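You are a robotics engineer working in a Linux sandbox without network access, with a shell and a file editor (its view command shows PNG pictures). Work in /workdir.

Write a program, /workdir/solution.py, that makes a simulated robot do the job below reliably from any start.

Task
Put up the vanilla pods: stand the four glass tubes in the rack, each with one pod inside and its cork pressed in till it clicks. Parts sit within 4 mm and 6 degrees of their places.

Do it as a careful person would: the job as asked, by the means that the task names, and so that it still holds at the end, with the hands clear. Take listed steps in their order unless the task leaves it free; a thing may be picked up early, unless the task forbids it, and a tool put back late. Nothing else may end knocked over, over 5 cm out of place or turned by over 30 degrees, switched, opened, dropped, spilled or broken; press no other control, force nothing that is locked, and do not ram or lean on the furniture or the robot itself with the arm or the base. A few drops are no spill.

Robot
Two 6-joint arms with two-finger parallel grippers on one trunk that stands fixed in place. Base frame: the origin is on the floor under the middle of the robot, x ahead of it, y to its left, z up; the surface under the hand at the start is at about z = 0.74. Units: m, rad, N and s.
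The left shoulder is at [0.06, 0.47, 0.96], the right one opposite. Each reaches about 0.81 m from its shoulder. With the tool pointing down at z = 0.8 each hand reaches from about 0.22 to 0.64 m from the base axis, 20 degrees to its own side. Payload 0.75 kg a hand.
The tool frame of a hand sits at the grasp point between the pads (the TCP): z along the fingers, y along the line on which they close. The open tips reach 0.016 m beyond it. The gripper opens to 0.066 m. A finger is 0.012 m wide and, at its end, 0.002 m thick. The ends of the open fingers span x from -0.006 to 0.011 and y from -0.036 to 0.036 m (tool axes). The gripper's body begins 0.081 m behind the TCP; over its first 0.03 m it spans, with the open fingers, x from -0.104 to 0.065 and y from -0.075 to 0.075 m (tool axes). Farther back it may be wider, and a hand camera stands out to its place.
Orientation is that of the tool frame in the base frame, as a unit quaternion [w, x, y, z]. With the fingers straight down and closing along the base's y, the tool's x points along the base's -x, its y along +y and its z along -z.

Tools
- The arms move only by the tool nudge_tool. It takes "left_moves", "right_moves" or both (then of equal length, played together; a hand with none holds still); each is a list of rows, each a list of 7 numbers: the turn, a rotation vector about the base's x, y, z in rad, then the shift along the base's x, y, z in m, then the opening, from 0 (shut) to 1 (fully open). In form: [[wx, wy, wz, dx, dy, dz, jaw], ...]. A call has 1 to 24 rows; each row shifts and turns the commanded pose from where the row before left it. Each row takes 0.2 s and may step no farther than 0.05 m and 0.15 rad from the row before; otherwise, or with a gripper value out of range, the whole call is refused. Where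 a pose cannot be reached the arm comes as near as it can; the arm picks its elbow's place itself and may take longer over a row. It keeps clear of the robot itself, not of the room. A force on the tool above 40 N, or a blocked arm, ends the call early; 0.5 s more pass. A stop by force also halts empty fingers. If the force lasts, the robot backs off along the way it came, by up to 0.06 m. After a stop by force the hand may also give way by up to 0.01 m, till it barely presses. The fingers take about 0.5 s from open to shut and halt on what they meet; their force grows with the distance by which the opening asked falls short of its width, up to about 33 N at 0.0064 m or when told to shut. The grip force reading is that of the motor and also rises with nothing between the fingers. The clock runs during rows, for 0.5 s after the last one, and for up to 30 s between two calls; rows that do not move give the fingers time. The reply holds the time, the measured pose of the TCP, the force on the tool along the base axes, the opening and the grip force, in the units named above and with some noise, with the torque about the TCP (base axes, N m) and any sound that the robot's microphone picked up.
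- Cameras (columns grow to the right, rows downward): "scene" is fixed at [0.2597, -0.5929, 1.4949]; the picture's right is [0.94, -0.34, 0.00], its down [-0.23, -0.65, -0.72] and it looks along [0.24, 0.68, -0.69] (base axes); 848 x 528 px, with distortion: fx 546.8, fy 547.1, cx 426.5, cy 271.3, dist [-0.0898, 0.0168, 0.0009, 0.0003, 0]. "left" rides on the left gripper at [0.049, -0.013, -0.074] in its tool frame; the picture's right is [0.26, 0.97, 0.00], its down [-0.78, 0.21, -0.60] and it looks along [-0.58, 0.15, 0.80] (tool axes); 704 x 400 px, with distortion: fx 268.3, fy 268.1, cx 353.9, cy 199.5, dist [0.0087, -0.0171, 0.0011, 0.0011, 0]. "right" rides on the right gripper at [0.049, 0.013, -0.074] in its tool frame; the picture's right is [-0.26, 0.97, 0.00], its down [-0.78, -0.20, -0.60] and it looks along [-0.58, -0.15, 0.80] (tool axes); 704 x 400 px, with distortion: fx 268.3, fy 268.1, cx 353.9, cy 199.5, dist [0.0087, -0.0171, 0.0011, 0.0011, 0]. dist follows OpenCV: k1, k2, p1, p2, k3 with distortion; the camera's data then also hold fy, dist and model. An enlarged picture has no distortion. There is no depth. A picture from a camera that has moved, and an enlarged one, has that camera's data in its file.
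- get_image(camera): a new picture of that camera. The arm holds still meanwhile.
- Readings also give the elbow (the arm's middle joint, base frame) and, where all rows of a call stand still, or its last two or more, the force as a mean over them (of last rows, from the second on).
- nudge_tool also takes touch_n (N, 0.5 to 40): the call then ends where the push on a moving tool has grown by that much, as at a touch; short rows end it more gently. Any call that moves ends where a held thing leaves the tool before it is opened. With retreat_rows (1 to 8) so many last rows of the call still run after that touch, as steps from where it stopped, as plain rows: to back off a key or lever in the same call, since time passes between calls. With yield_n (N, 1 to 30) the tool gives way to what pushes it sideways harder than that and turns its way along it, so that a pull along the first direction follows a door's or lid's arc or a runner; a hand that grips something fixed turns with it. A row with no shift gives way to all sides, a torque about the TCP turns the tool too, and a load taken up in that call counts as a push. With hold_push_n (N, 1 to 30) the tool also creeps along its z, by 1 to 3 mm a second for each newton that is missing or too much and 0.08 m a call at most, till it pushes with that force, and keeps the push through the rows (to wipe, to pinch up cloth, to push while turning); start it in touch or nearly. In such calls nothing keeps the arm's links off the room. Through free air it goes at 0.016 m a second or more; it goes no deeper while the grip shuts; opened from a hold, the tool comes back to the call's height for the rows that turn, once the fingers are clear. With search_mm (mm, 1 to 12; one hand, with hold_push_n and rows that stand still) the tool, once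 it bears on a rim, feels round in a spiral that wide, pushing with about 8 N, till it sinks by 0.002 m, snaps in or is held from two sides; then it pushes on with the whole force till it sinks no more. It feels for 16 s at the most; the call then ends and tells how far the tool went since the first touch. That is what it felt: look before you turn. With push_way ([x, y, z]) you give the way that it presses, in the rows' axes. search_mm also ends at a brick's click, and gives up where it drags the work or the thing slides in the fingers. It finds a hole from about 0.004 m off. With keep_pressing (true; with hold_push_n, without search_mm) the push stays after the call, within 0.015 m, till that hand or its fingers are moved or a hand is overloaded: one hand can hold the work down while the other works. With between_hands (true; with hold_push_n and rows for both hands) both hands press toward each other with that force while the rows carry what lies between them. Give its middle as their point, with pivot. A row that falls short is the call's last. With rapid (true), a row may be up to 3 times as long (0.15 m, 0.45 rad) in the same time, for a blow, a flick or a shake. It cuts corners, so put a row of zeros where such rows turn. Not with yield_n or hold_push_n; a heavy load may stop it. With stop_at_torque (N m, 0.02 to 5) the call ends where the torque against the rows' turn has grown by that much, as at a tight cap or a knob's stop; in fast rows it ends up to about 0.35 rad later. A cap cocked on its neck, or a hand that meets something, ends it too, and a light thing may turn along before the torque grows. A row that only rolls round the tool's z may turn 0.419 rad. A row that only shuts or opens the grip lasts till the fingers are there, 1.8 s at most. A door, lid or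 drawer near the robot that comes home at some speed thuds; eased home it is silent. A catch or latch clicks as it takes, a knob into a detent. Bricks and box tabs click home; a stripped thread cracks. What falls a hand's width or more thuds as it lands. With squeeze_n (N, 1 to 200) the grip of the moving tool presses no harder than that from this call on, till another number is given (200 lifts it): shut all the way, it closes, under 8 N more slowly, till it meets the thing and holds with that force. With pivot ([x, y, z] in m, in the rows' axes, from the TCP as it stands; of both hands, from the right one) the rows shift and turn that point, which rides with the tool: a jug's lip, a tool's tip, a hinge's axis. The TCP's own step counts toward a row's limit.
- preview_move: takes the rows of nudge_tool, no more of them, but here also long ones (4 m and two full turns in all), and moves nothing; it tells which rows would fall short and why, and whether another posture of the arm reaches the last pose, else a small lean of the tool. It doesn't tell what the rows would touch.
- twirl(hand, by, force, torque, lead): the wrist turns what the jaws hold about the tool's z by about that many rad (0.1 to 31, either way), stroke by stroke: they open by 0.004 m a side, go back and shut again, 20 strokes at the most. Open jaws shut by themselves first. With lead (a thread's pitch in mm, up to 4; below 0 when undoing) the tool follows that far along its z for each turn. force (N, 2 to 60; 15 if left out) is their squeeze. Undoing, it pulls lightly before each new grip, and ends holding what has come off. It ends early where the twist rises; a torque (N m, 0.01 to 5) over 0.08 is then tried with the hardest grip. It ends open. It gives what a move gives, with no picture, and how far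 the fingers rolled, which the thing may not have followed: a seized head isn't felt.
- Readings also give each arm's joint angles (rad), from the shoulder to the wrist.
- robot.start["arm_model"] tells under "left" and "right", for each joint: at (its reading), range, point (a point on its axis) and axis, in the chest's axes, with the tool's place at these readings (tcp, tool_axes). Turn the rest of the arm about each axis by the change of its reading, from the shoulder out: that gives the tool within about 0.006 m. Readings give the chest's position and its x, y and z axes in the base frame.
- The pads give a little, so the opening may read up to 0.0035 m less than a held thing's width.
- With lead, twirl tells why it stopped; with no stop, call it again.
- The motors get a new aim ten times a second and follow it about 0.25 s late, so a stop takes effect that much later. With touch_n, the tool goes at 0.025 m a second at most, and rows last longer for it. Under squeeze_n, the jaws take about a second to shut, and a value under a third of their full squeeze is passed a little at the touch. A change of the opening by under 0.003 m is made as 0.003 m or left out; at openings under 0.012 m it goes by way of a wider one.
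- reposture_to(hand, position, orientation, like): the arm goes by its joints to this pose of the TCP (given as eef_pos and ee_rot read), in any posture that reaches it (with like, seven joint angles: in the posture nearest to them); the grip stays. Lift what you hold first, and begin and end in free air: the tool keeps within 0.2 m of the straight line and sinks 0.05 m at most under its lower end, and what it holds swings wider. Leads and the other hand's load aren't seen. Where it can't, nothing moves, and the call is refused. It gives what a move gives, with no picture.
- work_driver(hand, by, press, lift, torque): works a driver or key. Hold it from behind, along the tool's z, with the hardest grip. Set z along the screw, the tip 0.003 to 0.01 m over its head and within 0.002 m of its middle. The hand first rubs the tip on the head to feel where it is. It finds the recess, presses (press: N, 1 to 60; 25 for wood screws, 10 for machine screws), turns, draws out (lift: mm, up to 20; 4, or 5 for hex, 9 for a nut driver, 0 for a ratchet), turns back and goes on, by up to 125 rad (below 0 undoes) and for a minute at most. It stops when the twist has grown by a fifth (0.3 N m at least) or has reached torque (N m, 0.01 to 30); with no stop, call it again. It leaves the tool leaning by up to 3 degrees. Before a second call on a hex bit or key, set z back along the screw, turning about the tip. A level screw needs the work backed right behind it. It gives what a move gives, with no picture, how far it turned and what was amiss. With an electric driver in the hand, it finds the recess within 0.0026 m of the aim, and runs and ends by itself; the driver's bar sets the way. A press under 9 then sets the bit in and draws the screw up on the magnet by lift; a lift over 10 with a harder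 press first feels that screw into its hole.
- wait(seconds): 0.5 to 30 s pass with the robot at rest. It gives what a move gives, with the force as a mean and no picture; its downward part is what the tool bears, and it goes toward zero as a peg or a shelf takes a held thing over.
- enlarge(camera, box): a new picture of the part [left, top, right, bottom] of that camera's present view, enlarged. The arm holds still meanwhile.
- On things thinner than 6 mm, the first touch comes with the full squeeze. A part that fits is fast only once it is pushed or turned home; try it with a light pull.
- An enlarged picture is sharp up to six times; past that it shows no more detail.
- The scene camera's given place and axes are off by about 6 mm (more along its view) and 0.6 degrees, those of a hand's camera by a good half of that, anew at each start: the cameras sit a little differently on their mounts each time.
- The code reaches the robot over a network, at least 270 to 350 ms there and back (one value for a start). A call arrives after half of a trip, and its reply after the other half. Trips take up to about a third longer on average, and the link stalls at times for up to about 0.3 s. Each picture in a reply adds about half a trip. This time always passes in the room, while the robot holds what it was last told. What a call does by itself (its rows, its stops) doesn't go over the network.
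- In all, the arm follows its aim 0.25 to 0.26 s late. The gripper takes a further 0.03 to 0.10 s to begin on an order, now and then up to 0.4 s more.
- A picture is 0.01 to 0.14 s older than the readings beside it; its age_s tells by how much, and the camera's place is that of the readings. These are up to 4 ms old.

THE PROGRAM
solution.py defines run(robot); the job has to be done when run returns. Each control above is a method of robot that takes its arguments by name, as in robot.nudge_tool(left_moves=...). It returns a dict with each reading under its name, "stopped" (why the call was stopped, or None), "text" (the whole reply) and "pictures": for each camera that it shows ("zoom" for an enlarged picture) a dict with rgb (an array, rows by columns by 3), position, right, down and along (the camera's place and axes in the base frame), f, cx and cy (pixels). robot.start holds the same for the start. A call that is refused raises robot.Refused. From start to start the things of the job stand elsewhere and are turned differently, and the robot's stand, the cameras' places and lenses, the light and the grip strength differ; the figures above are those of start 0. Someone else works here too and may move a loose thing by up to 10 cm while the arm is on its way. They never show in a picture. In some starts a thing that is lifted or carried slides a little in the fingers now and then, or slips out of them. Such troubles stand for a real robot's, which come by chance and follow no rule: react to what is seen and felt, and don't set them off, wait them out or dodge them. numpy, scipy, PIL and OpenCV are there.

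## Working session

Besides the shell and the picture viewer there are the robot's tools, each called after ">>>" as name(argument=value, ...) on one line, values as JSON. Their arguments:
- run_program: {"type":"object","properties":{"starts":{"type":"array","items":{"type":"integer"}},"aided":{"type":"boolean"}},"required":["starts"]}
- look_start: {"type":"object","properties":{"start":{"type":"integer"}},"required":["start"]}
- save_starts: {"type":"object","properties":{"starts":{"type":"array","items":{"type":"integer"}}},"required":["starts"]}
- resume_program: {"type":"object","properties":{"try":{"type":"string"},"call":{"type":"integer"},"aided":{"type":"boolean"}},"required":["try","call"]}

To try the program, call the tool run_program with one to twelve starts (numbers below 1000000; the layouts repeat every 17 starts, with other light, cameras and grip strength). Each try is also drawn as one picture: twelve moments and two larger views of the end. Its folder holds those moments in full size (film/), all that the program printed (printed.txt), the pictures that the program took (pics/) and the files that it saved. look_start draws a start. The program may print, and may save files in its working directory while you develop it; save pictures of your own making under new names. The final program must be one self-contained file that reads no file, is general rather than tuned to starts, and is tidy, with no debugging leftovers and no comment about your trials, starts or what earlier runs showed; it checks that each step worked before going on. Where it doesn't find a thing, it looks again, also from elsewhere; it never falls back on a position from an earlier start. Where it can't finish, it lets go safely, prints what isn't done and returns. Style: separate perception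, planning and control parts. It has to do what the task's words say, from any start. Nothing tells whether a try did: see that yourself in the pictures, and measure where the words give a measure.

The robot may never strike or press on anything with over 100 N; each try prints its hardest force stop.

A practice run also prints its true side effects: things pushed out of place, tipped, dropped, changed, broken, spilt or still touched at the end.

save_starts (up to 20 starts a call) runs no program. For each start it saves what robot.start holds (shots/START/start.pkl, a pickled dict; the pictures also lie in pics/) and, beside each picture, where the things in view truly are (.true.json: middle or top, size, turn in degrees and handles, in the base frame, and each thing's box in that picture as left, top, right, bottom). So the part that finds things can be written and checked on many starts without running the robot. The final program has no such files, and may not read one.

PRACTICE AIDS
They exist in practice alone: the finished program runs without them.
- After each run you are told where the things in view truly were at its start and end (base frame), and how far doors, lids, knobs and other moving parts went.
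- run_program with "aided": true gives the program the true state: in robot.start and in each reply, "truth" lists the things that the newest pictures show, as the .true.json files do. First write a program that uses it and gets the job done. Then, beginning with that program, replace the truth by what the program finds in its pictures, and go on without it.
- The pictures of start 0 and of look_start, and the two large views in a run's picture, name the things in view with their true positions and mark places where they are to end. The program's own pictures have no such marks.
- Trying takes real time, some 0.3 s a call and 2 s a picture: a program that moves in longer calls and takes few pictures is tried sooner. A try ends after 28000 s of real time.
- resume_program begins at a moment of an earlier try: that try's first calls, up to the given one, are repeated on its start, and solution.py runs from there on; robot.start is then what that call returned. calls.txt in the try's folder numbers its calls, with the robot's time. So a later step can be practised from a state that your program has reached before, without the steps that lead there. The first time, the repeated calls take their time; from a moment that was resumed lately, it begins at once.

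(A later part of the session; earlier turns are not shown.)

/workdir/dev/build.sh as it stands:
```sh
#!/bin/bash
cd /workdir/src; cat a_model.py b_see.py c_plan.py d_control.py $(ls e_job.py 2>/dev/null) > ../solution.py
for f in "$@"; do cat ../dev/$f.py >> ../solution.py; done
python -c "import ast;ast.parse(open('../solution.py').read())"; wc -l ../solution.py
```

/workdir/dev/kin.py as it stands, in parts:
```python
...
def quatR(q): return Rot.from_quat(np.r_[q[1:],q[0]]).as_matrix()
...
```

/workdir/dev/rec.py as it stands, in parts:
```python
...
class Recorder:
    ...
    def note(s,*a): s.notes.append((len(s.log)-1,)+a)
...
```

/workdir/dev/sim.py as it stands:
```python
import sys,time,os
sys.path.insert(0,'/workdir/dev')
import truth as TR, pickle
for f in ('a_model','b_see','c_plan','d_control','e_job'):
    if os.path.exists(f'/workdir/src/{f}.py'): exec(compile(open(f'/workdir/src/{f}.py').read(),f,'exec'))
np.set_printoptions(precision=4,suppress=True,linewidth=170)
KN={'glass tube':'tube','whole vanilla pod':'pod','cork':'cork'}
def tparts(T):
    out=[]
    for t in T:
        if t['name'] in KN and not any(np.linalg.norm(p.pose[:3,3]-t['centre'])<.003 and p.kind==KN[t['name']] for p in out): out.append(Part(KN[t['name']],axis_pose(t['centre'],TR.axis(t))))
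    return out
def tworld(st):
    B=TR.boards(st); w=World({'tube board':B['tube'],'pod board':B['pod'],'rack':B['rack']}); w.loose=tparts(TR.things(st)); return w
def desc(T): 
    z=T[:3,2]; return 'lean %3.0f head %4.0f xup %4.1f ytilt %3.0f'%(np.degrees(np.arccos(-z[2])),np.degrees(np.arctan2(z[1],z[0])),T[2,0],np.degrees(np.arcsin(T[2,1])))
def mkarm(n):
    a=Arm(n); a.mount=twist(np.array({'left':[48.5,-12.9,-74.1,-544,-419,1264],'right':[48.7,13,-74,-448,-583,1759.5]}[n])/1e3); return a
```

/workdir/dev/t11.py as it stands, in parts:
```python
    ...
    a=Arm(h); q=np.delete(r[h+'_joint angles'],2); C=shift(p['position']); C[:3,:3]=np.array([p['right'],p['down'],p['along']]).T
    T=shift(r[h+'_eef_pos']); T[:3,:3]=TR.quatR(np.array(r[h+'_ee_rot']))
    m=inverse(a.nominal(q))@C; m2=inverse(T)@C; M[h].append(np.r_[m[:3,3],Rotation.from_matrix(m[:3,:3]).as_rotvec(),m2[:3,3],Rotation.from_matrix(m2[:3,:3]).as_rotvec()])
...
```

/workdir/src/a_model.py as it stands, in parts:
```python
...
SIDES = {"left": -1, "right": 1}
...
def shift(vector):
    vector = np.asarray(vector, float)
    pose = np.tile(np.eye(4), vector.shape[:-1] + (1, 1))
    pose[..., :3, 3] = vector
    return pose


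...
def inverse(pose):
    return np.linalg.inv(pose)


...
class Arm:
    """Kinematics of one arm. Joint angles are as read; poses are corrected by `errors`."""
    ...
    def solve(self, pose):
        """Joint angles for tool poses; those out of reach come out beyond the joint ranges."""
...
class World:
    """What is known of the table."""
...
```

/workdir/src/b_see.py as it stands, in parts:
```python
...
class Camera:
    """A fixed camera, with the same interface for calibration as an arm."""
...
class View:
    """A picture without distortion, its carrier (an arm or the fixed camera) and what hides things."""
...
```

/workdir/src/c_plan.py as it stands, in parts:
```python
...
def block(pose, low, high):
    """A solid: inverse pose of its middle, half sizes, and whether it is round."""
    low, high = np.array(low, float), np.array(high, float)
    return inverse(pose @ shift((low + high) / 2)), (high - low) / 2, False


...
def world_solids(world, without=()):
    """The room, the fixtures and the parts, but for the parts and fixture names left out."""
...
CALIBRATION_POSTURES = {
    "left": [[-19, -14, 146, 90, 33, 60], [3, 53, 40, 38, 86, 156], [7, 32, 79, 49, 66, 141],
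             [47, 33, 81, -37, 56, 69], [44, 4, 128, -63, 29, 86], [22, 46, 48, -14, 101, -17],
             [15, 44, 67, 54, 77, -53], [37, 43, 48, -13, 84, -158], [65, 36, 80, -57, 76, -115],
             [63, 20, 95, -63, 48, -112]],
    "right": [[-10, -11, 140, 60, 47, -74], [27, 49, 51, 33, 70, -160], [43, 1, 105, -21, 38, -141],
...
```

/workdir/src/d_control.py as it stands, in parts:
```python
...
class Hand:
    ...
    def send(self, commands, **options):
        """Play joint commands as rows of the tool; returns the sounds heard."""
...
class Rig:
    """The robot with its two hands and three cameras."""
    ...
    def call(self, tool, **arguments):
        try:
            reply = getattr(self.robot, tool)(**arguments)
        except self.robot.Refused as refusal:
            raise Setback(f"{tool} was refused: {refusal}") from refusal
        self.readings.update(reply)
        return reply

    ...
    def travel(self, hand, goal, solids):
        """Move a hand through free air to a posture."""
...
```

>>> run_program(starts=[0,2,4,7,8,9,11,12,14,1004], aided=true)

```text
start 0: the program ran to its end; ended at 171 s after 92 calls; force stops 0; side effects: none; picture: runs/010_start0/film.png
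truly, at the start (base frame, m): tube rack middle [0.553, 0.194, 0.769], turned 176.0 degrees; glass tube middle [0.566, 0.492, 0.767], turned 95.0 degrees; glass tube middle [0.571, 0.436, 0.767], turned 95.0 degrees; glass tube middle [0.577, 0.373, 0.767], turned 95.0 degrees; glass tube middle [0.582, 0.313, 0.767], turned 95.0 degrees; whole vanilla pod middle [0.61, -0.067, 0.764], turned 90.0 degrees; whole vanilla pod middle [0.61, -0.119, 0.764], turned 90.0 degrees; whole vanilla pod middle [0.611, -0.171, 0.764], turned 90.0 degrees; whole vanilla pod middle [0.611, -0.223, 0.764], turned 90.0 degrees; cork middle [0.461, -0.048, 0.762], turned 89.0 degrees; cork middle [0.562, -0.309, 0.753], turned 109.0 degrees; cork middle [0.486, -0.097, 0.762], turned 75.0 degrees; cork middle [0.486, -0.225, 0.763], turned -90.0 degrees
truly, at the end (base frame, m): tube rack middle [0.553, 0.194, 0.769], turned 176.0 degrees; glass tube middle [0.566, 0.492, 0.767], turned 95.0 degrees; glass tube middle [0.571, 0.436, 0.767], turned 95.0 degrees; glass tube middle [0.577, 0.373, 0.767], turned 95.0 degrees; glass tube middle [0.582, 0.313, 0.767], turned 95.0 degrees; whole vanilla pod middle [0.61, -0.067, 0.764], turned 90.0 degrees; whole vanilla pod middle [0.61, -0.119, 0.764], turned 90.0 degrees; whole vanilla pod middle [0.611, -0.171, 0.764], turned 90.0 degrees; whole vanilla pod middle [0.611, -0.223, 0.764], turned 90.0 degrees; cork middle [0.461, -0.048, 0.762], turned 89.0 degrees; cork middle [0.562, -0.309, 0.753], turned 109.0 degrees; cork middle [0.486, -0.097, 0.762], turned 75.0 degrees; cork middle [0.486, -0.225, 0.763], turned -90.0 degrees; tube board middle [0.574, 0.404, 0.751], turned -85.0 degrees

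start 2: the program ran to its end; ended at 168 s after 93 calls; force stops 0; side effects: none; picture: runs/010_start2/film.png
truly, at the start (base frame, m): tube rack middle [0.554, -0.02, 0.769], turned -16.0 degrees; glass tube middle [0.56, 0.391, 0.767], turned 87.0 degrees; glass tube middle [0.557, 0.335, 0.767], turned 87.0 degrees; glass tube middle [0.554, 0.271, 0.767], turned 87.0 degrees; glass tube middle [0.551, 0.211, 0.767], turned 87.0 degrees; whole vanilla pod middle [0.612, -0.165, 0.764], turned 93.0 degrees; whole vanilla pod middle [0.615, -0.217, 0.764], turned 93.0 degrees; whole vanilla pod middle [0.618, -0.269, 0.764], turned 93.0 degrees; whole vanilla pod middle [0.62, -0.321, 0.764], turned 93.0 degrees; cork middle [0.507, -0.121, 0.754], turned -1.0 degrees; cork middle [0.386, -0.178, 0.753], turned -72.0 degrees; cork middle [0.515, -0.236, 0.762], turned -71.0 degrees; cork middle [0.409, -0.279, 0.753], turned -12.0 degrees; pod board middle [0.581, -0.246, 0.753], turned -87.0 degrees; tube board middle [0.555, 0.303, 0.751], turned -93.0 degrees
truly, at the end (base frame, m): tube rack middle [0.554, -0.02, 0.769], turned -16.0 degrees; glass tube middle [0.56, 0.391, 0.767], turned 87.0 degrees; glass tube middle [0.557, 0.335, 0.767], turned 87.0 degrees; glass tube middle [0.554, 0.271, 0.767], turned 87.0 degrees; glass tube middle [0.551, 0.211, 0.767], turned 87.0 degrees; whole vanilla pod middle [0.612, -0.165, 0.764], turned 93.0 degrees; whole vanilla pod middle [0.615, -0.217, 0.764], turned 93.0 degrees; whole vanilla pod middle [0.618, -0.269, 0.764], turned 93.0 degrees; whole vanilla pod middle [0.62, -0.321, 0.764], turned 93.0 degrees; cork middle [0.507, -0.121, 0.754], turned -1.0 degrees; cork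 middle [0.386, -0.178, 0.753], turned -72.0 degrees; cork middle [0.515, -0.236, 0.762], turned -71.0 degrees; cork middle [0.409, -0.279, 0.753], turned -12.0 degrees

start 4: the program ran to its end; ended at 172 s after 93 calls; force stops 0; side effects: none; picture: runs/010_start4/film.png
truly, at the start (base frame, m): tube rack middle [0.541, 0.018, 0.769], turned -153.0 degrees; glass tube middle [0.561, 0.449, 0.767], turned 102.0 degrees; glass tube middle [0.573, 0.394, 0.767], turned 102.0 degrees; glass tube middle [0.586, 0.331, 0.767], turned 102.0 degrees; glass tube middle [0.599, 0.273, 0.767], turned 102.0 degrees; whole vanilla pod middle [0.603, -0.121, 0.764], turned 90.0 degrees; whole vanilla pod middle [0.603, -0.173, 0.764], turned 90.0 degrees; whole vanilla pod middle [0.603, -0.225, 0.764], turned 90.0 degrees; whole vanilla pod middle [0.603, -0.277, 0.764], turned 90.0 degrees; cork middle [0.508, -0.175, 0.762], turned 0.0 degrees; cork middle [0.627, -0.365, 0.753], turned -139.0 degrees; cork middle [0.46, -0.208, 0.762], turned -124.0 degrees; cork middle [0.45, -0.105, 0.762], turned -178.0 degrees; pod board middle [0.568, -0.2, 0.753], turned -90.0 degrees; tube board middle [0.58, 0.363, 0.751], turned -78.0 degrees
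truly, at the end (base frame, m): tube rack middle [0.541, 0.018, 0.769], turned -153.0 degrees; glass tube middle [0.561, 0.449, 0.767], turned 102.0 degrees; glass tube middle [0.573, 0.394, 0.767], turned 102.0 degrees; glass tube middle [0.586, 0.331, 0.767], turned 102.0 degrees; glass tube middle [0.599, 0.273, 0.767], turned 102.0 degrees; whole vanilla pod middle [0.603, -0.121, 0.764], turned 90.0 degrees; whole vanilla pod middle [0.603, -0.173, 0.764], turned 90.0 degrees; whole vanilla pod middle [0.603, -0.225, 0.764], turned 90.0 degrees; whole vanilla pod middle [0.603, -0.277, 0.764], turned 90.0 degrees; cork middle [0.508, -0.175, 0.762], turned 0.0 degrees; cork middle [0.627, -0.365, 0.753], turned -139.0 degrees; cork middle [0.46, -0.208, 0.762], turned -124.0 degrees; cork middle [0.45, -0.105, 0.762], turned -178.0 degrees

start 7: the program ran to its end; ended at 163 s after 93 calls; force stops 0; side effects: none; picture: runs/010_start7/film.png
truly, at the start (base frame, m): tube rack middle [0.603, 0.092, 0.769], turned 8.0 degrees; glass tube middle [0.571, 0.446, 0.767], turned 95.0 degrees; glass tube middle [0.576, 0.39, 0.767], turned 95.0 degrees; glass tube middle [0.582, 0.326, 0.767], turned 95.0 degrees; glass tube middle [0.588, 0.267, 0.767], turned 95.0 degrees; whole vanilla pod middle [0.617, -0.143, 0.764], turned 86.0 degrees; whole vanilla pod middle [0.613, -0.195, 0.764], turned 86.0 degrees; whole vanilla pod middle [0.61, -0.247, 0.764], turned 86.0 degrees; whole vanilla pod middle [0.606, -0.299, 0.764], turned 86.0 degrees; cork middle [0.461, -0.178, 0.762], turned -131.0 degrees; cork middle [0.569, -0.046, 0.753], turned -50.0 degrees; cork middle [0.469, -0.109, 0.762], turned -29.0 degrees; cork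 middle [0.516, -0.164, 0.762], turned 76.0 degrees
truly, at the end (base frame, m): tube rack middle [0.603, 0.092, 0.769], turned 8.0 degrees; glass tube middle [0.571, 0.446, 0.767], turned 95.0 degrees; glass tube middle [0.576, 0.39, 0.767], turned 95.0 degrees; glass tube middle [0.582, 0.326, 0.767], turned 95.0 degrees; glass tube middle [0.588, 0.267, 0.767], turned 95.0 degrees; whole vanilla pod middle [0.617, -0.143, 0.764], turned 86.0 degrees; whole vanilla pod middle [0.613, -0.195, 0.764], turned 86.0 degrees; whole vanilla pod middle [0.61, -0.247, 0.764], turned 86.0 degrees; whole vanilla pod middle [0.606, -0.299, 0.764], turned 86.0 degrees; cork middle [0.461, -0.178, 0.762], turned -131.0 degrees; cork middle [0.569, -0.046, 0.753], turned -50.0 degrees; cork middle [0.469, -0.109, 0.762], turned -29.0 degrees; cork middle [0.516, -0.164, 0.762], turned 76.0 degrees

start 8: the program ran to its end; ended at 170 s after 93 calls; force stops 0; side effects: none; picture: runs/010_start8/film.png
truly, at the start (base frame, m): tube rack middle [0.579, 0.098, 0.769], turned -31.0 degrees; glass tube middle [0.57, 0.44, 0.767], turned 84.0 degrees; glass tube middle [0.564, 0.384, 0.767], turned 84.0 degrees; glass tube middle [0.557, 0.32, 0.767], turned 84.0 degrees; glass tube middle [0.55, 0.261, 0.767], turned 84.0 degrees; whole vanilla pod middle [0.604, -0.102, 0.764], turned 91.0 degrees; whole vanilla pod middle [0.605, -0.154, 0.764], turned 91.0 degrees; whole vanilla pod middle [0.606, -0.206, 0.764], turned 91.0 degrees; whole vanilla pod middle [0.607, -0.258, 0.764], turned 91.0 degrees; cork middle [0.411, -0.092, 0.754], turned 110.0 degrees; cork middle [0.607, -0.345, 0.753], turned -132.0 degrees; cork middle [0.481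, -0.18, 0.762], turned 114.0 degrees; cork middle [0.506, -0.258, 0.762], turned 135.0 degrees; pod board middle [0.571, -0.182, 0.753], turned -89.0 degrees; tube board middle [0.56, 0.352, 0.751], turned -96.0 degrees
truly, at the end (base frame, m): tube rack middle [0.579, 0.098, 0.769], turned -31.0 degrees; glass tube middle [0.57, 0.44, 0.767], turned 84.0 degrees; glass tube middle [0.564, 0.384, 0.767], turned 84.0 degrees; glass tube middle [0.557, 0.32, 0.767], turned 84.0 degrees; glass tube middle [0.55, 0.261, 0.767], turned 84.0 degrees; whole vanilla pod middle [0.604, -0.102, 0.764], turned 91.0 degrees; whole vanilla pod middle [0.605, -0.154, 0.764], turned 91.0 degrees; whole vanilla pod middle [0.606, -0.206, 0.764], turned 91.0 degrees; whole vanilla pod middle [0.607, -0.258, 0.764], turned 91.0 degrees; cork middle [0.411, -0.092, 0.754], turned 110.0 degrees; cork middle [0.607, -0.345, 0.753], turned -132.0 degrees; cork middle [0.481, -0.18, 0.762], turned 114.0 degrees; cork middle [0.506, -0.258, 0.762], turned 135.0 degrees; tube board middle [0.56, 0.352, 0.751], turned -96.0 degrees

start 9: the program ran to its end; ended at 158 s after 91 calls; force stops 0; side effects: none; picture: runs/010_start9/film.png
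truly, at the start (base frame, m): tube rack middle [0.606, 0.114, 0.769], turned 94.0 degrees; glass tube middle [0.573, 0.492, 0.767], turned 84.0 degrees; glass tube middle [0.567, 0.436, 0.767], turned 84.0 degrees; glass tube middle [0.56, 0.372, 0.767], turned 84.0 degrees; glass tube middle [0.553, 0.313, 0.767], turned 84.0 degrees; whole vanilla pod middle [0.603, -0.071, 0.764], turned 90.0 degrees; whole vanilla pod middle [0.603, -0.123, 0.764], turned 90.0 degrees; whole vanilla pod middle [0.603, -0.175, 0.764], turned 90.0 degrees; whole vanilla pod middle [0.603, -0.227, 0.764], turned 90.0 degrees; cork middle [0.478, -0.072, 0.763], turned -90.0 degrees; cork middle [0.478, -0.124, 0.763], turned -90.0 degrees; cork middle [0.478, -0.176, 0.763], turned -90.0 degrees; cork middle [0.463, -0.249, 0.762], turned -4.0 degrees; pod board middle [0.568, -0.15, 0.753], turned -90.0 degrees; tube board middle [0.563, 0.404, 0.751], turned -96.0 degrees
truly, at the end (base frame, m): tube rack middle [0.606, 0.114, 0.769], turned 94.0 degrees; glass tube middle [0.573, 0.492, 0.767], turned 84.0 degrees; glass tube middle [0.567, 0.436, 0.767], turned 84.0 degrees; glass tube middle [0.56, 0.372, 0.767], turned 84.0 degrees; glass tube middle [0.553, 0.313, 0.767], turned 84.0 degrees; whole vanilla pod middle [0.603, -0.071, 0.764], turned 90.0 degrees; whole vanilla pod middle [0.603, -0.123, 0.764], turned 90.0 degrees; whole vanilla pod middle [0.603, -0.175, 0.764], turned 90.0 degrees; whole vanilla pod middle [0.603, -0.227, 0.764], turned 90.0 degrees; cork middle [0.478, -0.072, 0.763], turned -90.0 degrees; cork middle [0.478, -0.124, 0.763], turned -90.0 degrees; cork middle [0.478, -0.176, 0.763], turned -90.0 degrees; cork middle [0.463, -0.249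, 0.762], turned -4.0 degrees; tube board middle [0.563, 0.404, 0.751], turned -96.0 degrees

start 11: the program ran to its end; ended at 167 s after 92 calls; force stops 0; side effects: none; picture: runs/010_start11/film.png
truly, at the start (base frame, m): tube rack middle [0.54, 0.024, 0.769], turned 130.0 degrees; glass tube middle [0.589, 0.394, 0.767], turned 91.0 degrees; glass tube middle [0.59, 0.337, 0.767], turned 91.0 degrees; glass tube middle [0.59, 0.274, 0.767], turned 91.0 degrees; glass tube middle [0.591, 0.214, 0.767], turned 91.0 degrees; whole vanilla pod middle [0.623, -0.155, 0.764], turned 89.0 degrees; whole vanilla pod middle [0.622, -0.207, 0.764], turned 89.0 degrees; whole vanilla pod middle [0.621, -0.259, 0.764], turned 89.0 degrees; whole vanilla pod middle [0.62, -0.311, 0.764], turned 89.0 degrees; cork middle [0.381, -0.172, 0.752], turned -25.0 degrees; cork middle [0.522, -0.26, 0.762], turned 77.0 degrees; cork middle [0.486, -0.399, 0.753], turned -73.0 degrees; cork middle [0.4, -0.262, 0.753], turned 176.0 degrees; pod board middle [0.587, -0.234, 0.753], turned -91.0 degrees; tube board middle [0.59, 0.306, 0.751], turned -89.0 degrees
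truly, at the end (base frame, m): tube rack middle [0.54, 0.024, 0.769], turned 130.0 degrees; glass tube middle [0.589, 0.394, 0.767], turned 91.0 degrees; glass tube middle [0.59, 0.337, 0.767], turned 91.0 degrees; glass tube middle [0.59, 0.274, 0.767], turned 91.0 degrees; glass tube middle [0.591, 0.214, 0.767], turned 91.0 degrees; whole vanilla pod middle [0.623, -0.155, 0.764], turned 89.0 degrees; whole vanilla pod middle [0.622, -0.207, 0.764], turned 89.0 degrees; whole vanilla pod middle [0.621, -0.259, 0.764], turned 89.0 degrees; whole vanilla pod middle [0.62, -0.311, 0.764], turned 89.0 degrees; cork middle [0.381, -0.172, 0.752], turned -25.0 degrees; cork middle [0.522, -0.26, 0.762], turned 77.0 degrees; cork middle [0.486, -0.399, 0.753], turned -73.0 degrees; cork middle [0.4, -0.262, 0.753], turned 176.0 degrees

start 12: the program ran to its end; ended at 159 s after 91 calls; force stops 0; side effects: none; picture: runs/010_start12/film.png
truly, at the start (base frame, m): tube rack middle [0.529, 0.074, 0.769], turned -98.0 degrees; glass tube middle [0.59, 0.443, 0.767], turned 91.0 degrees; glass tube middle [0.591, 0.387, 0.767], turned 91.0 degrees; glass tube middle [0.593, 0.323, 0.767], turned 91.0 degrees; glass tube middle [0.594, 0.263, 0.767], turned 91.0 degrees; whole vanilla pod middle [0.608, -0.12, 0.764], turned 85.0 degrees; whole vanilla pod middle [0.603, -0.172, 0.764], turned 85.0 degrees; whole vanilla pod middle [0.599, -0.224, 0.764], turned 85.0 degrees; whole vanilla pod middle [0.594, -0.275, 0.764], turned 85.0 degrees; cork middle [0.507, -0.097, 0.762], turned -11.0 degrees; cork middle [0.476, -0.19, 0.762], turned 112.0 degrees; cork middle [0.614, -0.024, 0.753], turned 78.0 degrees; cork middle [0.431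, -0.08, 0.754], turned 77.0 degrees; pod board middle [0.566, -0.195, 0.753], turned -95.0 degrees
truly, at the end (base frame, m): tube rack middle [0.529, 0.074, 0.769], turned -98.0 degrees; glass tube middle [0.59, 0.443, 0.767], turned 91.0 degrees; glass tube middle [0.591, 0.387, 0.767], turned 91.0 degrees; glass tube middle [0.593, 0.323, 0.767], turned 91.0 degrees; glass tube middle [0.594, 0.263, 0.767], turned 91.0 degrees; whole vanilla pod middle [0.608, -0.12, 0.764], turned 85.0 degrees; whole vanilla pod middle [0.603, -0.172, 0.764], turned 85.0 degrees; whole vanilla pod middle [0.599, -0.224, 0.764], turned 85.0 degrees; whole vanilla pod middle [0.594, -0.275, 0.764], turned 85.0 degrees; cork middle [0.507, -0.097, 0.762], turned -11.0 degrees; cork middle [0.476, -0.19, 0.762], turned 112.0 degrees; cork middle [0.614, -0.024, 0.753], turned 78.0 degrees; cork middle [0.431, -0.08, 0.754], turned 77.0 degrees

start 14: the program ran to its end; ended at 173 s after 93 calls; force stops 0; side effects: none; picture: runs/010_start14/film.png
truly, at the start (base frame, m): tube rack middle [0.547, 0.226, 0.769], turned -167.0 degrees; glass tube middle [0.605, 0.539, 0.767], turned 88.0 degrees; glass tube middle [0.603, 0.483, 0.767], turned 88.0 degrees; glass tube middle [0.6, 0.42, 0.767], turned 88.0 degrees; glass tube middle [0.598, 0.36, 0.767], turned 88.0 degrees; whole vanilla pod middle [0.569, -0.011, 0.764], turned 98.0 degrees; whole vanilla pod middle [0.576, -0.063, 0.764], turned 98.0 degrees; whole vanilla pod middle [0.584, -0.114, 0.764], turned 98.0 degrees; whole vanilla pod middle [0.591, -0.166, 0.764], turned 98.0 degrees; cork middle [0.493, 0.092, 0.754], turned -59.0 degrees; cork middle [0.658, -0.216, 0.752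], turned -129.0 degrees; cork middle [0.476, -0.11, 0.762], turned -157.0 degrees; cork middle [0.468, -0.185, 0.763], turned -82.0 degrees; pod board middle [0.546, -0.095, 0.753], turned -82.0 degrees; tube board middle [0.601, 0.451, 0.751], turned -92.0 degrees
truly, at the end (base frame, m): tube rack middle [0.547, 0.226, 0.769], turned -167.0 degrees; glass tube middle [0.605, 0.539, 0.767], turned 88.0 degrees; glass tube middle [0.603, 0.483, 0.767], turned 88.0 degrees; glass tube middle [0.6, 0.42, 0.767], turned 88.0 degrees; glass tube middle [0.598, 0.36, 0.767], turned 88.0 degrees; whole vanilla pod middle [0.569, -0.011, 0.764], turned 98.0 degrees; whole vanilla pod middle [0.576, -0.063, 0.764], turned 98.0 degrees; whole vanilla pod middle [0.584, -0.114, 0.764], turned 98.0 degrees; whole vanilla pod middle [0.591, -0.166, 0.764], turned 98.0 degrees; cork middle [0.493, 0.092, 0.754], turned -59.0 degrees; cork middle [0.658, -0.216, 0.752], turned -129.0 degrees; cork middle [0.476, -0.11, 0.762], turned -157.0 degrees; cork middle [0.468, -0.185, 0.763], turned -82.0 degrees

start 1004: the program ran to its end; ended at 161 s after 91 calls; force stops 0; side effects: none; picture: runs/010_start1004/film.png
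truly, at the start (base frame, m): tube rack middle [0.557, 0.077, 0.769], turned -141.0 degrees; glass tube middle [0.578, 0.442, 0.767], turned 86.0 degrees; glass tube middle [0.574, 0.386, 0.767], turned 86.0 degrees; glass tube middle [0.569, 0.323, 0.767], turned 86.0 degrees; glass tube middle [0.564, 0.263, 0.767], turned 86.0 degrees; whole vanilla pod middle [0.603, -0.121, 0.764], turned 90.0 degrees; whole vanilla pod middle [0.603, -0.173, 0.764], turned 90.0 degrees; whole vanilla pod middle [0.603, -0.225, 0.764], turned 90.0 degrees; whole vanilla pod middle [0.603, -0.277, 0.764], turned 90.0 degrees; cork middle [0.501, -0.047, 0.753], turned -90.0 degrees; cork middle [0.477, -0.254, 0.762], turned -15.0 degrees; cork middle [0.581, -0.321, 0.753], turned 97.0 degrees; cork middle [0.452, -0.32, 0.753], turned -175.0 degrees; pod board middle [0.568, -0.2, 0.753], turned -90.0 degrees
truly, at the end (base frame, m): tube rack middle [0.557, 0.077, 0.769], turned -141.0 degrees; glass tube middle [0.578, 0.442, 0.767], turned 86.0 degrees; glass tube middle [0.574, 0.386, 0.767], turned 86.0 degrees; glass tube middle [0.569, 0.323, 0.767], turned 86.0 degrees; glass tube middle [0.564, 0.263, 0.767], turned 86.0 degrees; whole vanilla pod middle [0.603, -0.121, 0.764], turned 90.0 degrees; whole vanilla pod middle [0.603, -0.173, 0.764], turned 90.0 degrees; whole vanilla pod middle [0.603, -0.225, 0.764], turned 90.0 degrees; whole vanilla pod middle [0.603, -0.277, 0.764], turned 90.0 degrees; cork middle [0.501, -0.047, 0.753], turned -90.0 degrees; cork middle [0.477, -0.254, 0.762], turned -15.0 degrees; cork middle [0.581, -0.321, 0.753], turned 97.0 degrees; cork middle [0.452, -0.32, 0.753], turned -175.0 degrees
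```

```bash
cd /workdir/dev; ls ../runs/010_start0/pics | head -12 | tr '\n' ' '; head -8 ../runs/010_start0/calls.txt; cat ../runs/010_start*/printed.txt | head; cat >> sim.py <<'E'
def load(run):
    d=f'/workdir/runs/{run}'; log,notes=pickle.load(open(d+'/log.pkl','rb')); return log,notes
def picture(run,log,i,name='zoom'):
    import glob
    fs=sorted(glob.glob(f'/workdir/runs/{run}/pics/*_zoom.png')); k=sum(1 for l in log[:i] if l[0]=='enlarge' and not isinstance(l[2],str))
    p=dict(log[i][2]['pictures'][name]); p['rgb']=cv2.imread(fs[k] if name=='zoom' else f'/workdir/runs/{run}/pics/000_{name}.png')[...,::-1]; return p
def j6(r,h): return np.delete(np.array(r[h+'_joint angles']),2)
def getview(run,log,i,arms,scene):
    r=log[i][2]; c=log[i][1]['camera']; bl=[(arms[h],j6(r,h),r[h+'_gripper_width']) for h in SIDES]
    v=View(picture(run,log,i),scene if c=='scene' else arms[c],None if c=='scene' else j6(r,c),bl); v.name=c; v.call=i; v.truth=r.get('truth'); return v
def sheet(ims,cols,w,name='a'):
    h=int(w*.6); ims=[cv2.resize(np.ascontiguousarray(i[...,::-1]),(w,h),interpolation=cv2.INTER_AREA) for i in ims]; ims+=[ims[0]*0]*(-len(ims)%cols)
    cv2.imwrite(f'/workdir/tmp/{name}.png',np.vstack([np.hstack(ims[i:i+cols]) for i in range(0,len(ims),cols)]))
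E
cat > t13.py <<'E'
from sim import *
for st in (0,7,12):
    run=f'010_start{st}'; log,notes=load(run)
    print(st,[n[3].tolist() for n in notes]); print(notes[-1][4]*1e3)
print([(l[1],l[2]['pictures']['zoom']['shape'],l[2]['pictures']['zoom']['f']) for l in log if l[0]=='enlarge'][:9])
print([l for l in log if l[0]=='enlarge'][1][2].keys())
print([l for l in log if l[0]=='enlarge'][1][2]['truth'])
ims=[]
for st in (0,7,1004):
    run=f'010_start{st}'; log,notes=load(run); arms={n:mkarm(n) for n in SIDES}; sc=Camera()
    I=[i for i,l in enumerate(log) if l[0]=='enlarge']
    for i in [I[k] for k in (0,3,7,19)]:
        v=getview(run,log,i,arms,sc); im=v.rgb.copy(); m=(v.hidden_beyond<5).astype(np.uint8); im[cv2.morphologyEx(m,cv2.MORPH_GRADIENT,np.ones((3,3)))>0]=(255,0,0); ims.append(im)
sheet(ims,4,420)
E
python t13.py | cut -c1-1500
```

```text
000_left.json 000_left.png 000_right.json 000_right.png 000_scene.json 000_scene.png 007_zoom.json 007_zoom.png 008_zoom.json 008_zoom.png 010_zoom.json 010_zoom.png 1 1.0 s reposture_to
2 4.9 s nudge_tool
3 8.3 s nudge_tool
4 9.5 s reposture_to
5 12.8 s nudge_tool
6 13.2 s enlarge
7 13.8 s enlarge
8 14.5 s enlarge
0 [[7.4], [5.6, 2.5, 1.2, 4.0], [8.9], [5.2, 1.7, 1.5, 2.8], [6.9], [4.2, 5.3, 0.9, 3.8], [3.7], [3.2, 3.9, 2.0, 2.1], [2.6], [2.4, 1.5, 2.9, 1.1], [3.1], [6.5, 6.8, 3.4, 6.3], [3.8], [4.9, 3.7, 3.2, 7.1], [3.0], [5.3, 2.5, 2.3, 2.6], [4.1], [2.6, 2.2, 4.4, 1.1], [2.9], [6.1, 2.4, 2.5, 1.2]]
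[[ -3.1807 -40.4717  -0.3981  -6.098   -4.4517   9.9969]
 [  1.5115  -5.3507   6.1195  -2.9479   3.8239  -2.6386]]
7 [[3.3], [2.0, 5.3, 12.7, 11.8], [4.4], [4.1, 0.9, 2.8, 1.6], [10.6], [1.9, 2.6, 1.9, 2.4], [5.9], [6.1, 1.8, 2.1, 2.2], [3.0], [3.6, 2.2, 1.5, 1.1], [3.7], [7.0, 2.8, 4.0, 0.7], [3.1], [4.7, 10.7, 10.5, 3.8], [5.6], [3.2, 8.8, 4.0, 1.4], [1.8], [2.1, 0.4, 2.1, 0.3], [4.7], [7.7, 4.8, 4.2, 7.6]]
[[  0.2236 -32.098   -7.2695  -7.7381  -2.7504  16.7672]
 [ -0.4472  -8.2328   3.974   -7.8024   2.1608  -0.4089]]
12 [[1.4], [4.2, 3.2, 2.7, 11.2], [3.2], [7.2, 4.3, 1.8, 2.6], [2.9], [2.6, 2.1, 1.8, 1.9], [3.9], [0.3, 3.2, 2.2, 2.5], [2.3], [0.9, 1.6, 2.2, 3.9], [3.9], [7.8, 4.4, 5.0, 1.9], [4.3], [6.5, 2.4, 8.6, 2.4], [4.4], [4.3, 1.0, 4.0, 1.1], [7.9], [1.2, 1.4, 2.4, 1.1], [4.3], [7.1, 1.8, 2.4, 0.5]]
[[ -2.5865 -29.5896 -17.4288   4.781   -2.5666 -12.5743]
 [  2.2833  -3.6968  -0.6769   6.9832   4.7519  -0.4702]]
[({'camera': 'scene', 'box': [0, 0, 848, 528]}, (527, 848, 3), 627.2), ({'camera': 'scene', 'box': [9, 237, 457, 516]}, (527, 848, 3), 1194.7), ({'camera': 'scene', 'box': [197, 157, 622, 422]}, (527, 848, 3), 1297.9), ({'camera': 'scene', 'box': [394, 78, 783, 321]}, (527, 848, 3), 1390.3), ({'camera': 'scene', 'box': [410, 179, 840, 448]}, (527, 848, 3), 1247.7), ({'camera': 'left', 'box': [0, 0, 704, 400]}, (397, 704, 3), 226.0), ({'camera': 'left', 'box': [0, 0, 704, 400]}, (397, 704, 3), 226.0), ({'camera': 'left', 'box': [67, 190, 334, 342]}, (397, 704, 3), 681.9), ({'camera': 'left', 'box': [0, 0, 704, 400]}, (397, 704, 3), 226.0)]
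dict_keys(['stopped', 'text', '1.80 times; it has an f, cx and cy of its own', 'truth', 'pictures'])
[{'name': 'tube rack', 'centre': [0.529, 0.074, 0.769], 'size': [0.23, 0.09, 0.058], 'yaw': -98.0, 'tilt': 0, 'foot_top_z': [0.74, 0.798]}, {'name': 'glass tube', 'centre': [0.59, 0.443, 0.767], 'size': [0.024, 0.024, 0.165], 'yaw': 91.0, 'tilt': 90, 'foot_top_z': [0.753, 0.781]}, {'name': 'glass tube', 'centre': [0.591, 0.387, 0.767], 'size': [0.024, 0.024, 0.165], 'yaw': 91.0, 'tilt': 90, 'foot_top_z': [0.753, 0.781]}, {'name': 'glass tube', 'centre': [0.593, 0.323, 0.767], 'size': [0.024, 0.024, 0.165], 'yaw': 91.0, 'tilt': 90, 'foot_top_z': [0.753, 0.781]}, {'name': 'glass tube', 'centre': [0.594, 0.263, 0.767], 'size': [0.024, 0.024, 0.165], 'yaw': 91.0, 'tilt': 90, 'foot_top_z': [0.753, 0.781]}, {'name': 'whole vanilla pod', 'centre': [0.608, -0.12, 0.764], 'size': [0.009, 0.005, 0.136], 'yaw': 85.0, 'tilt': 90, 'foot_top_z': [0.761, 0.767]}, {'name': 'whole vanilla pod', 'centre': [0.603, -0.172, 0.764], 'size': [0.009, 0.005, 0.136], 'yaw': 85.0, 'tilt': 90, 'foot_top_z': [0.761, 0.767]}, {'name': 'whole vanilla pod', 'centre': [0.599, -0.224, 0.764], 'size': [0.009, 0.005, 0.136], 'yaw': 85.0, 'tilt': 90, 'foot_top_z': [0.761, 0.767]}, {'name': 'whole vanilla pod', 'centre': [0.594, -0.275, 0.764], 'size': [0.009, 0.005, 0.136], 'yaw': 85.0, 'tilt': 90, 'foot_top_z': [0.761, 0.767]}, {'name': 'cork', 'centre': [0.507, -0.097, 0.762], 'size': [0.028, 0.028, 0.026], 'yaw': -11.0, 'tilt': 3, 'foot_top_z': [0.748, 0.776]}, {'name': 'cork', 'centre': [0.476, -0.19, 0.762]Traceback (most recent call last):
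  File "/workdir/dev/t13.py", line 13, in <module>
    v=getview(run,log,i,arms,sc); im=v.rgb.copy(); m=(v.hidden_beyond<5).astype(np.uint8); im[cv2.morphologyEx(m,cv2.MORPH_GRADIENT,np.ones((3,3)))>0]=(255,0,0); ims.append(im)
  File "/workdir/dev/sim.py", line 27, in getview
    r=log[i][2]; c=log[i][1]['camera']; bl=[(arms[h],j6(r,h),r[h+'_gripper_width']) for h in SIDES]
                                                     ~~^^^^^
  File "/workdir/dev/sim.py", line 25, in j6
    def j6(r,h): return np.delete(np.array(r[h+'_joint angles']),2)
                                           ~^^^^^^^^^^^^^^^^^^^
KeyError: 'left_joint angles'
```

View /workdir/tmp/a.png

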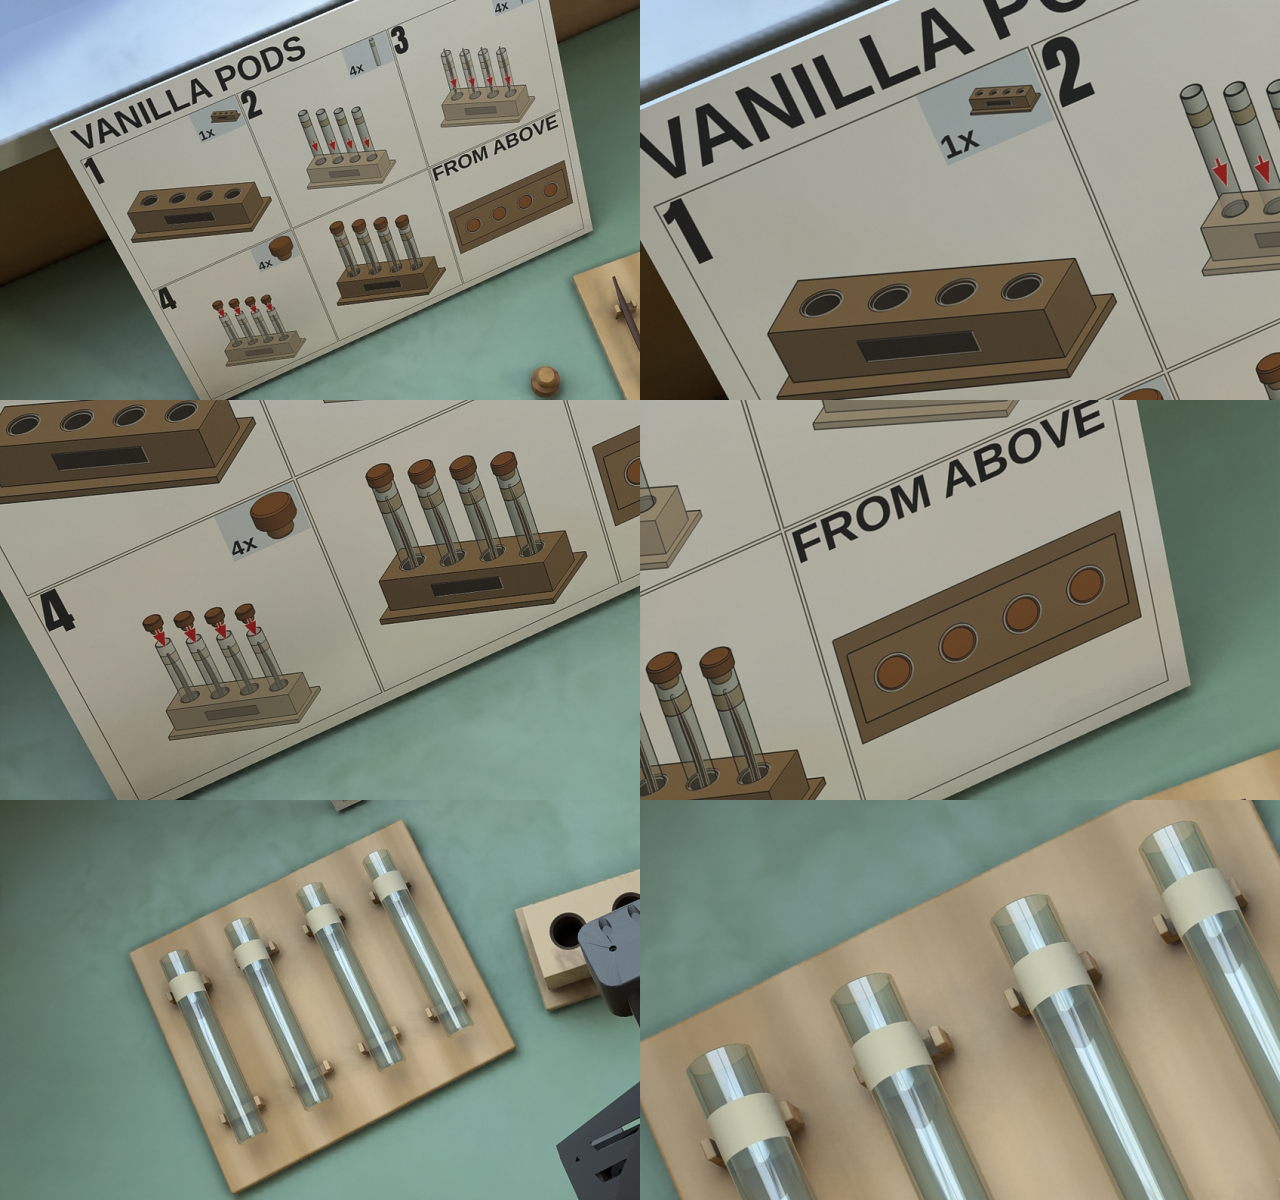

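```bash
cd /workdir/dev; python - <<'E'
s=open('sim.py').read()
s=s.replace("r=log[i][2]; c=log[i][1]['camera'];","r=reading(log,i); c=log[i][1]['camera'];").replace("v.truth=r.get('truth')","v.truth=log[i][2].get('truth')")
s+='''
def reading(log,i):
    while isinstance(log[i][2],str) or 'left_joint angles' not in log[i][2]: i-=1
    return log[i][2]
def commands(log):
    C={}; out=[]
    for name,kw,r in log:
        if name=='reposture_to' and not isinstance(r,str):
            T=shift(kw['position']); T[:3,:3]=TR.quatR(np.array(kw['orientation'])); C[kw['hand']]=T
        if name=='nudge_tool' and not isinstance(r,str):
            for h in SIDES:
                for row in kw.get(h+'_moves',[]):
                    T=C[h].copy(); T[:3,:3]=Rotation.from_rotvec(row[:3]).as_matrix()@T[:3,:3]; T[:3,3]+=row[3:6]; C[h]=T
        out.append({h:Arm(h).solve(T) for h,T in C.items()})
    return out
'''
open('sim.py','w').write(s)
E
cat > t14.py <<'E'
from sim import *
np.set_printoptions(precision=1,formatter={'float':lambda x:'%6.1f'%x})
log,notes=load('010_start7'); C=commands(log)
for n in [notes[k] for k in (1,3,11,13,15)]:
    i=n[0]; h=n[2]; goal=np.radians(CALIBRATION_POSTURES[h][[m[0] for m in notes if m[2]==h].index(i)])
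    for k in range(i-3,i+1):
        r=log[k][2]; T=shift(r[h+'_eef_pos']); T[:3,:3]=TR.quatR(np.array(r[h+'_ee_rot']))
        print(k,'%.1f'%r['t'],'c-goal',(C[k][h]-goal)*1e3,'q-goal',(j6(r,h)-goal)*1e3,'ik-q',(Arm(h).solve(T)-j6(r,h))*1e3,r['text'].split('\n')[0][:40] if not r['text'].startswith('t:') else '')
    v=getview('010_start7',log,i+1,{n:mkarm(n) for n in SIDES},Camera()); print('   cam',(Arm(h).solve(v.reported@inverse(mkarm(h).mount))-goal)*1e3)
E
python t14.py
```

```text
14 27.7 c-goal [   3.0   -4.3  -12.0    5.0    3.0   14.2] q-goal [  -0.4  -12.0   25.9    3.8  -10.0    0.3] ik-q [   1.2   -2.3    5.5   -0.1   -2.4    1.8] 
15 28.8 c-goal [   3.0    7.7  -27.0    1.2   13.0   14.2] q-goal [  -0.4   16.0  -14.1   -2.2   12.0    5.3] ik-q [   1.2    0.3    0.6    0.2    1.9    2.9] 
16 29.8 c-goal [   3.0   -4.4    0.0    1.8   -5.4   -8.0] q-goal [  -0.4   14.0   13.9   -2.2   -7.0   -8.7] ik-q [   1.1   -0.2   -1.1    1.1    2.2    2.2] 
17 30.9 c-goal [   3.0  -18.4  -12.9    4.0    1.0   13.9] q-goal [  -0.4   14.0   10.9   -2.2   -5.0    3.3] ik-q [   1.4   -1.1    1.7    0.9   -0.6    1.3] 
   cam [   0.4    8.0   20.3   -1.6   -7.2    0.2]
23 41.8 c-goal [  -1.5   -8.3    1.1    3.5    1.5    4.6] q-goal [  -3.3   -2.0    8.3    8.8    1.6   11.7] ik-q [   0.2   -1.0    0.5   -0.9   -1.0    2.6] 
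24 42.8 c-goal [   1.8   -6.3  -23.7   -5.3   -0.1   -7.1] q-goal [  -1.3   -2.0    0.3    1.8   -1.4   -3.3] ik-q [  -0.8   -0.1   -0.8    0.8    1.2    0.7] 
25 43.8 c-goal [   3.1   -4.4  -23.7   -7.1    5.9   10.6] q-goal [   1.7   -2.0   -3.7   -0.2   -0.4   10.7] ik-q [  -0.7   -0.1    0.9   -0.1    1.5    0.8] 
26 44.8 c-goal [  -2.6   -2.4   -7.1   -7.1    5.9   -3.8] q-goal [   1.7    2.0    1.3   -3.2    3.6    5.7] ik-q [  -0.7   -2.0    2.0    0.4   -1.0    0.5] 
   cam [   1.2   -4.1    9.4   -5.2    0.2    6.9]
55 100.9 c-goal [  -7.5   -1.0  -12.0    3.0    3.0    1.5] q-goal [  -3.2    1.8   18.9    5.0  -10.7   -0.5] ik-q [  -0.4   -1.4    2.6   -0.1   -1.2    0.3] 
56 101.9 c-goal [  -4.3   -7.4  -27.0   -2.0   13.7    1.5] q-goal [  -3.2    1.8   -2.1   -5.0    3.3    1.5] ik-q [  -0.6    1.8   -3.4   -0.5    4.1    0.7] 
57 102.9 c-goal [  -1.1   -9.2   -5.7    2.2    4.9    1.9] q-goal [  -0.2    3.8    3.9   -4.0   -3.7    1.5] ik-q [   1.6   -1.6    0.4   -0.5    1.3    0.5] 
58 103.9 c-goal [  -1.1  -13.0  -24.9    6.2   10.5    0.4] q-goal [   1.8    1.8   -5.1   -4.0    1.3    1.5] ik-q [  -0.0   -2.5    5.0    1.4   -1.6   -1.1] 
   cam [   2.4    4.2   -9.8   -3.9    3.9    3.0]
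63 110.8 c-goal [  -4.3   -2.8  -19.8    3.4    9.2   -1.1] q-goal [   1.8  -10.1   23.0   12.3   -5.3    7.2] ik-q [  -0.0   -2.0    1.3   -0.3    1.5    1.4] 
64 111.8 c-goal [ -18.0    7.3  -34.8   -8.9   14.5   -8.3] q-goal [ -16.2   13.9  -23.0    0.3   17.7   -6.8] ik-q [  -0.2   -0.9    0.7   -0.8    1.0   -0.1] 
65 112.8 c-goal [  -6.1  -28.3    4.0   -8.9   -6.3   -6.9] q-goal [  -7.2   13.9    3.0   -5.7   -1.3   -8.8] ik-q [   0.3    0.4   -0.7    2.3    1.0   -0.0] 
66 113.8 c-goal [   1.1  -42.2  -11.8   10.1   -3.3    1.9] q-goal [   1.8    3.9  -19.0    8.3    8.7   -1.8] ik-q [   0.6    0.2   -1.9    1.0    2.5   -1.4] 
   cam [   1.9    4.8  -24.1    8.4   10.8   -1.7]
70 119.3 c-goal [  -0.7   -6.5   -2.8   -9.2   -5.1    3.7] q-goal [   1.4   12.5  -21.3   -0.3    3.5   -3.7] ik-q [   0.1   -0.9   -0.1    0.8    0.3    1.3] 
71 120.3 c-goal [   1.9  -35.3   18.5   -9.2   -8.6    7.4] q-goal [   0.4   12.5    5.7   -1.3   -1.5   -3.7] ik-q [  -0.7   -1.6    2.0    1.3   -0.4   -0.0] 
72 121.3 c-goal [   1.9  -47.8    7.2   -2.1    9.0   11.1] q-goal [   0.4   -1.5    8.7    3.7    8.5    7.3] ik-q [  -1.0   -1.3    1.2    1.0   -2.1   -0.5] 
73 122.3 c-goal [   1.9  -19.0   -1.6   -9.0   -7.2   -3.4] q-goal [   0.4   -1.5    6.7   -0.3   -5.5   -1.7] ik-q [  -0.9   -2.9    2.7    1.7   -1.8    2.1] 
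   cam [  -1.4   -1.7    7.4   -0.2   -6.7    0.0]
```

```bash
cd /workdir/dev; cat > x2.py <<'E'
def run(robot):
    rig=Rig(robot); sol=world_solids(World())+[block(np.eye(4),(.3,-1,0),(1,1,.82))]
    rig.travel(rig.hands['right'],np.radians([-20,-45,132,0,72,0]),sol)
    h=rig.hands['left']; rng=np.random.default_rng(0)
    for q in ([.6,.75,1.6,2.1,1.3,-2.6],[.5,.55,1.0,0,1.2,.3]):
        q=np.array(q); rig.travel(h,q,sol); c0=q+h.lag.mean(0); h.send(c0[None])
        A=np.array([3,6,5,3,4,3])*1e-3
        REC.note('tri')
        for k in list(range(1,6))+list(range(4,-6,-1))+list(range(-4,5)): h.send((c0+k*A)[None])
        REC.note('wait')
        for k in range(3): rig.call('wait',seconds=1.0)
        for rows in (1,6):
            REC.note('step',rows)
            for k in range(14): h.send(np.linspace(h.command,c0+rng.uniform(-4,4,6)*A,rows+1)[1:])
        REC.note('dither')
        for k in range(10):
            c=c0+rng.uniform(-4,4,6)*A; h.send(c+np.array([3,3,-2.4,-2.4,1.8,1.8,-1.2,-1.2,.6,0])[:,None]*A)
        REC.note('end'); h.goal=q
E
./build.sh x2 rec
```

```text
828 ../solution.py
```

>>> run_program(starts=[7,12])

```text
start 7: the program ran to its end; ended at 226 s after 139 calls; force stops 0; side effects: none; picture: runs/011_start7/film.png
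truly, at the start (base frame, m): tube rack middle [0.603, 0.092, 0.769], turned 8.0 degrees; glass tube middle [0.571, 0.446, 0.767], turned 95.0 degrees; glass tube middle [0.576, 0.39, 0.767], turned 95.0 degrees; glass tube middle [0.582, 0.326, 0.767], turned 95.0 degrees; glass tube middle [0.588, 0.267, 0.767], turned 95.0 degrees; whole vanilla pod middle [0.617, -0.143, 0.764], turned 86.0 degrees; whole vanilla pod middle [0.613, -0.195, 0.764], turned 86.0 degrees; whole vanilla pod middle [0.61, -0.247, 0.764], turned 86.0 degrees; whole vanilla pod middle [0.606, -0.299, 0.764], turned 86.0 degrees; cork middle [0.461, -0.178, 0.762], turned -131.0 degrees; cork middle [0.569, -0.046, 0.753], turned -50.0 degrees; cork middle [0.469, -0.109, 0.762], turned -29.0 degrees; cork middle [0.516, -0.164, 0.762], turned 76.0 degrees
truly, at the end (base frame, m): tube rack middle [0.603, 0.092, 0.769], turned 8.0 degrees; glass tube middle [0.571, 0.446, 0.767], turned 95.0 degrees; glass tube middle [0.576, 0.39, 0.767], turned 95.0 degrees; glass tube middle [0.582, 0.326, 0.767], turned 95.0 degrees; glass tube middle [0.588, 0.267, 0.767], turned 95.0 degrees; whole vanilla pod middle [0.617, -0.143, 0.764], turned 86.0 degrees; whole vanilla pod middle [0.613, -0.195, 0.764], turned 86.0 degrees; whole vanilla pod middle [0.61, -0.247, 0.764], turned 86.0 degrees; whole vanilla pod middle [0.606, -0.299, 0.764], turned 86.0 degrees; cork middle [0.461, -0.178, 0.762], turned -131.0 degrees; cork middle [0.569, -0.046, 0.753], turned -50.0 degrees; cork middle [0.469, -0.109, 0.762], turned -29.0 degrees; cork middle [0.516, -0.164, 0.762], turned 76.0 degrees; tube board middle [0.579, 0.358, 0.751], turned -85.0 degrees; vanilla leaflet middle [0.833,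 0.07, 0.873], turned -90.0 degrees

start 12: the program ran to its end; ended at 234 s after 139 calls; force stops 0; side effects: none; picture: runs/011_start12/film.png
truly, at the start (base frame, m): tube rack middle [0.529, 0.074, 0.769], turned -98.0 degrees; glass tube middle [0.59, 0.443, 0.767], turned 91.0 degrees; glass tube middle [0.591, 0.387, 0.767], turned 91.0 degrees; glass tube middle [0.593, 0.323, 0.767], turned 91.0 degrees; glass tube middle [0.594, 0.263, 0.767], turned 91.0 degrees; whole vanilla pod middle [0.608, -0.12, 0.764], turned 85.0 degrees; whole vanilla pod middle [0.603, -0.172, 0.764], turned 85.0 degrees; whole vanilla pod middle [0.599, -0.224, 0.764], turned 85.0 degrees; whole vanilla pod middle [0.594, -0.275, 0.764], turned 85.0 degrees; cork middle [0.507, -0.097, 0.762], turned -11.0 degrees; cork middle [0.476, -0.19, 0.762], turned 112.0 degrees; cork middle [0.614, -0.024, 0.753], turned 78.0 degrees; cork middle [0.431, -0.08, 0.754], turned 77.0 degrees; pod board middle [0.566, -0.195, 0.753], turned -95.0 degrees
truly, at the end (base frame, m): tube rack middle [0.529, 0.074, 0.769], turned -98.0 degrees; glass tube middle [0.59, 0.443, 0.767], turned 91.0 degrees; glass tube middle [0.591, 0.387, 0.767], turned 91.0 degrees; glass tube middle [0.593, 0.323, 0.767], turned 91.0 degrees; glass tube middle [0.594, 0.263, 0.767], turned 91.0 degrees; whole vanilla pod middle [0.608, -0.12, 0.764], turned 85.0 degrees; whole vanilla pod middle [0.603, -0.172, 0.764], turned 85.0 degrees; whole vanilla pod middle [0.599, -0.224, 0.764], turned 85.0 degrees; whole vanilla pod middle [0.594, -0.275, 0.764], turned 85.0 degrees; cork middle [0.507, -0.097, 0.762], turned -11.0 degrees; cork middle [0.476, -0.19, 0.762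], turned 112.0 degrees; cork middle [0.614, -0.024, 0.753], turned 78.0 degrees; cork middle [0.431, -0.08, 0.754], turned 77.0 degrees; tube board middle [0.592, 0.355, 0.751], turned -89.0 degrees; vanilla leaflet middle [0.833, 0.07, 0.873], turned -90.0 degrees
```

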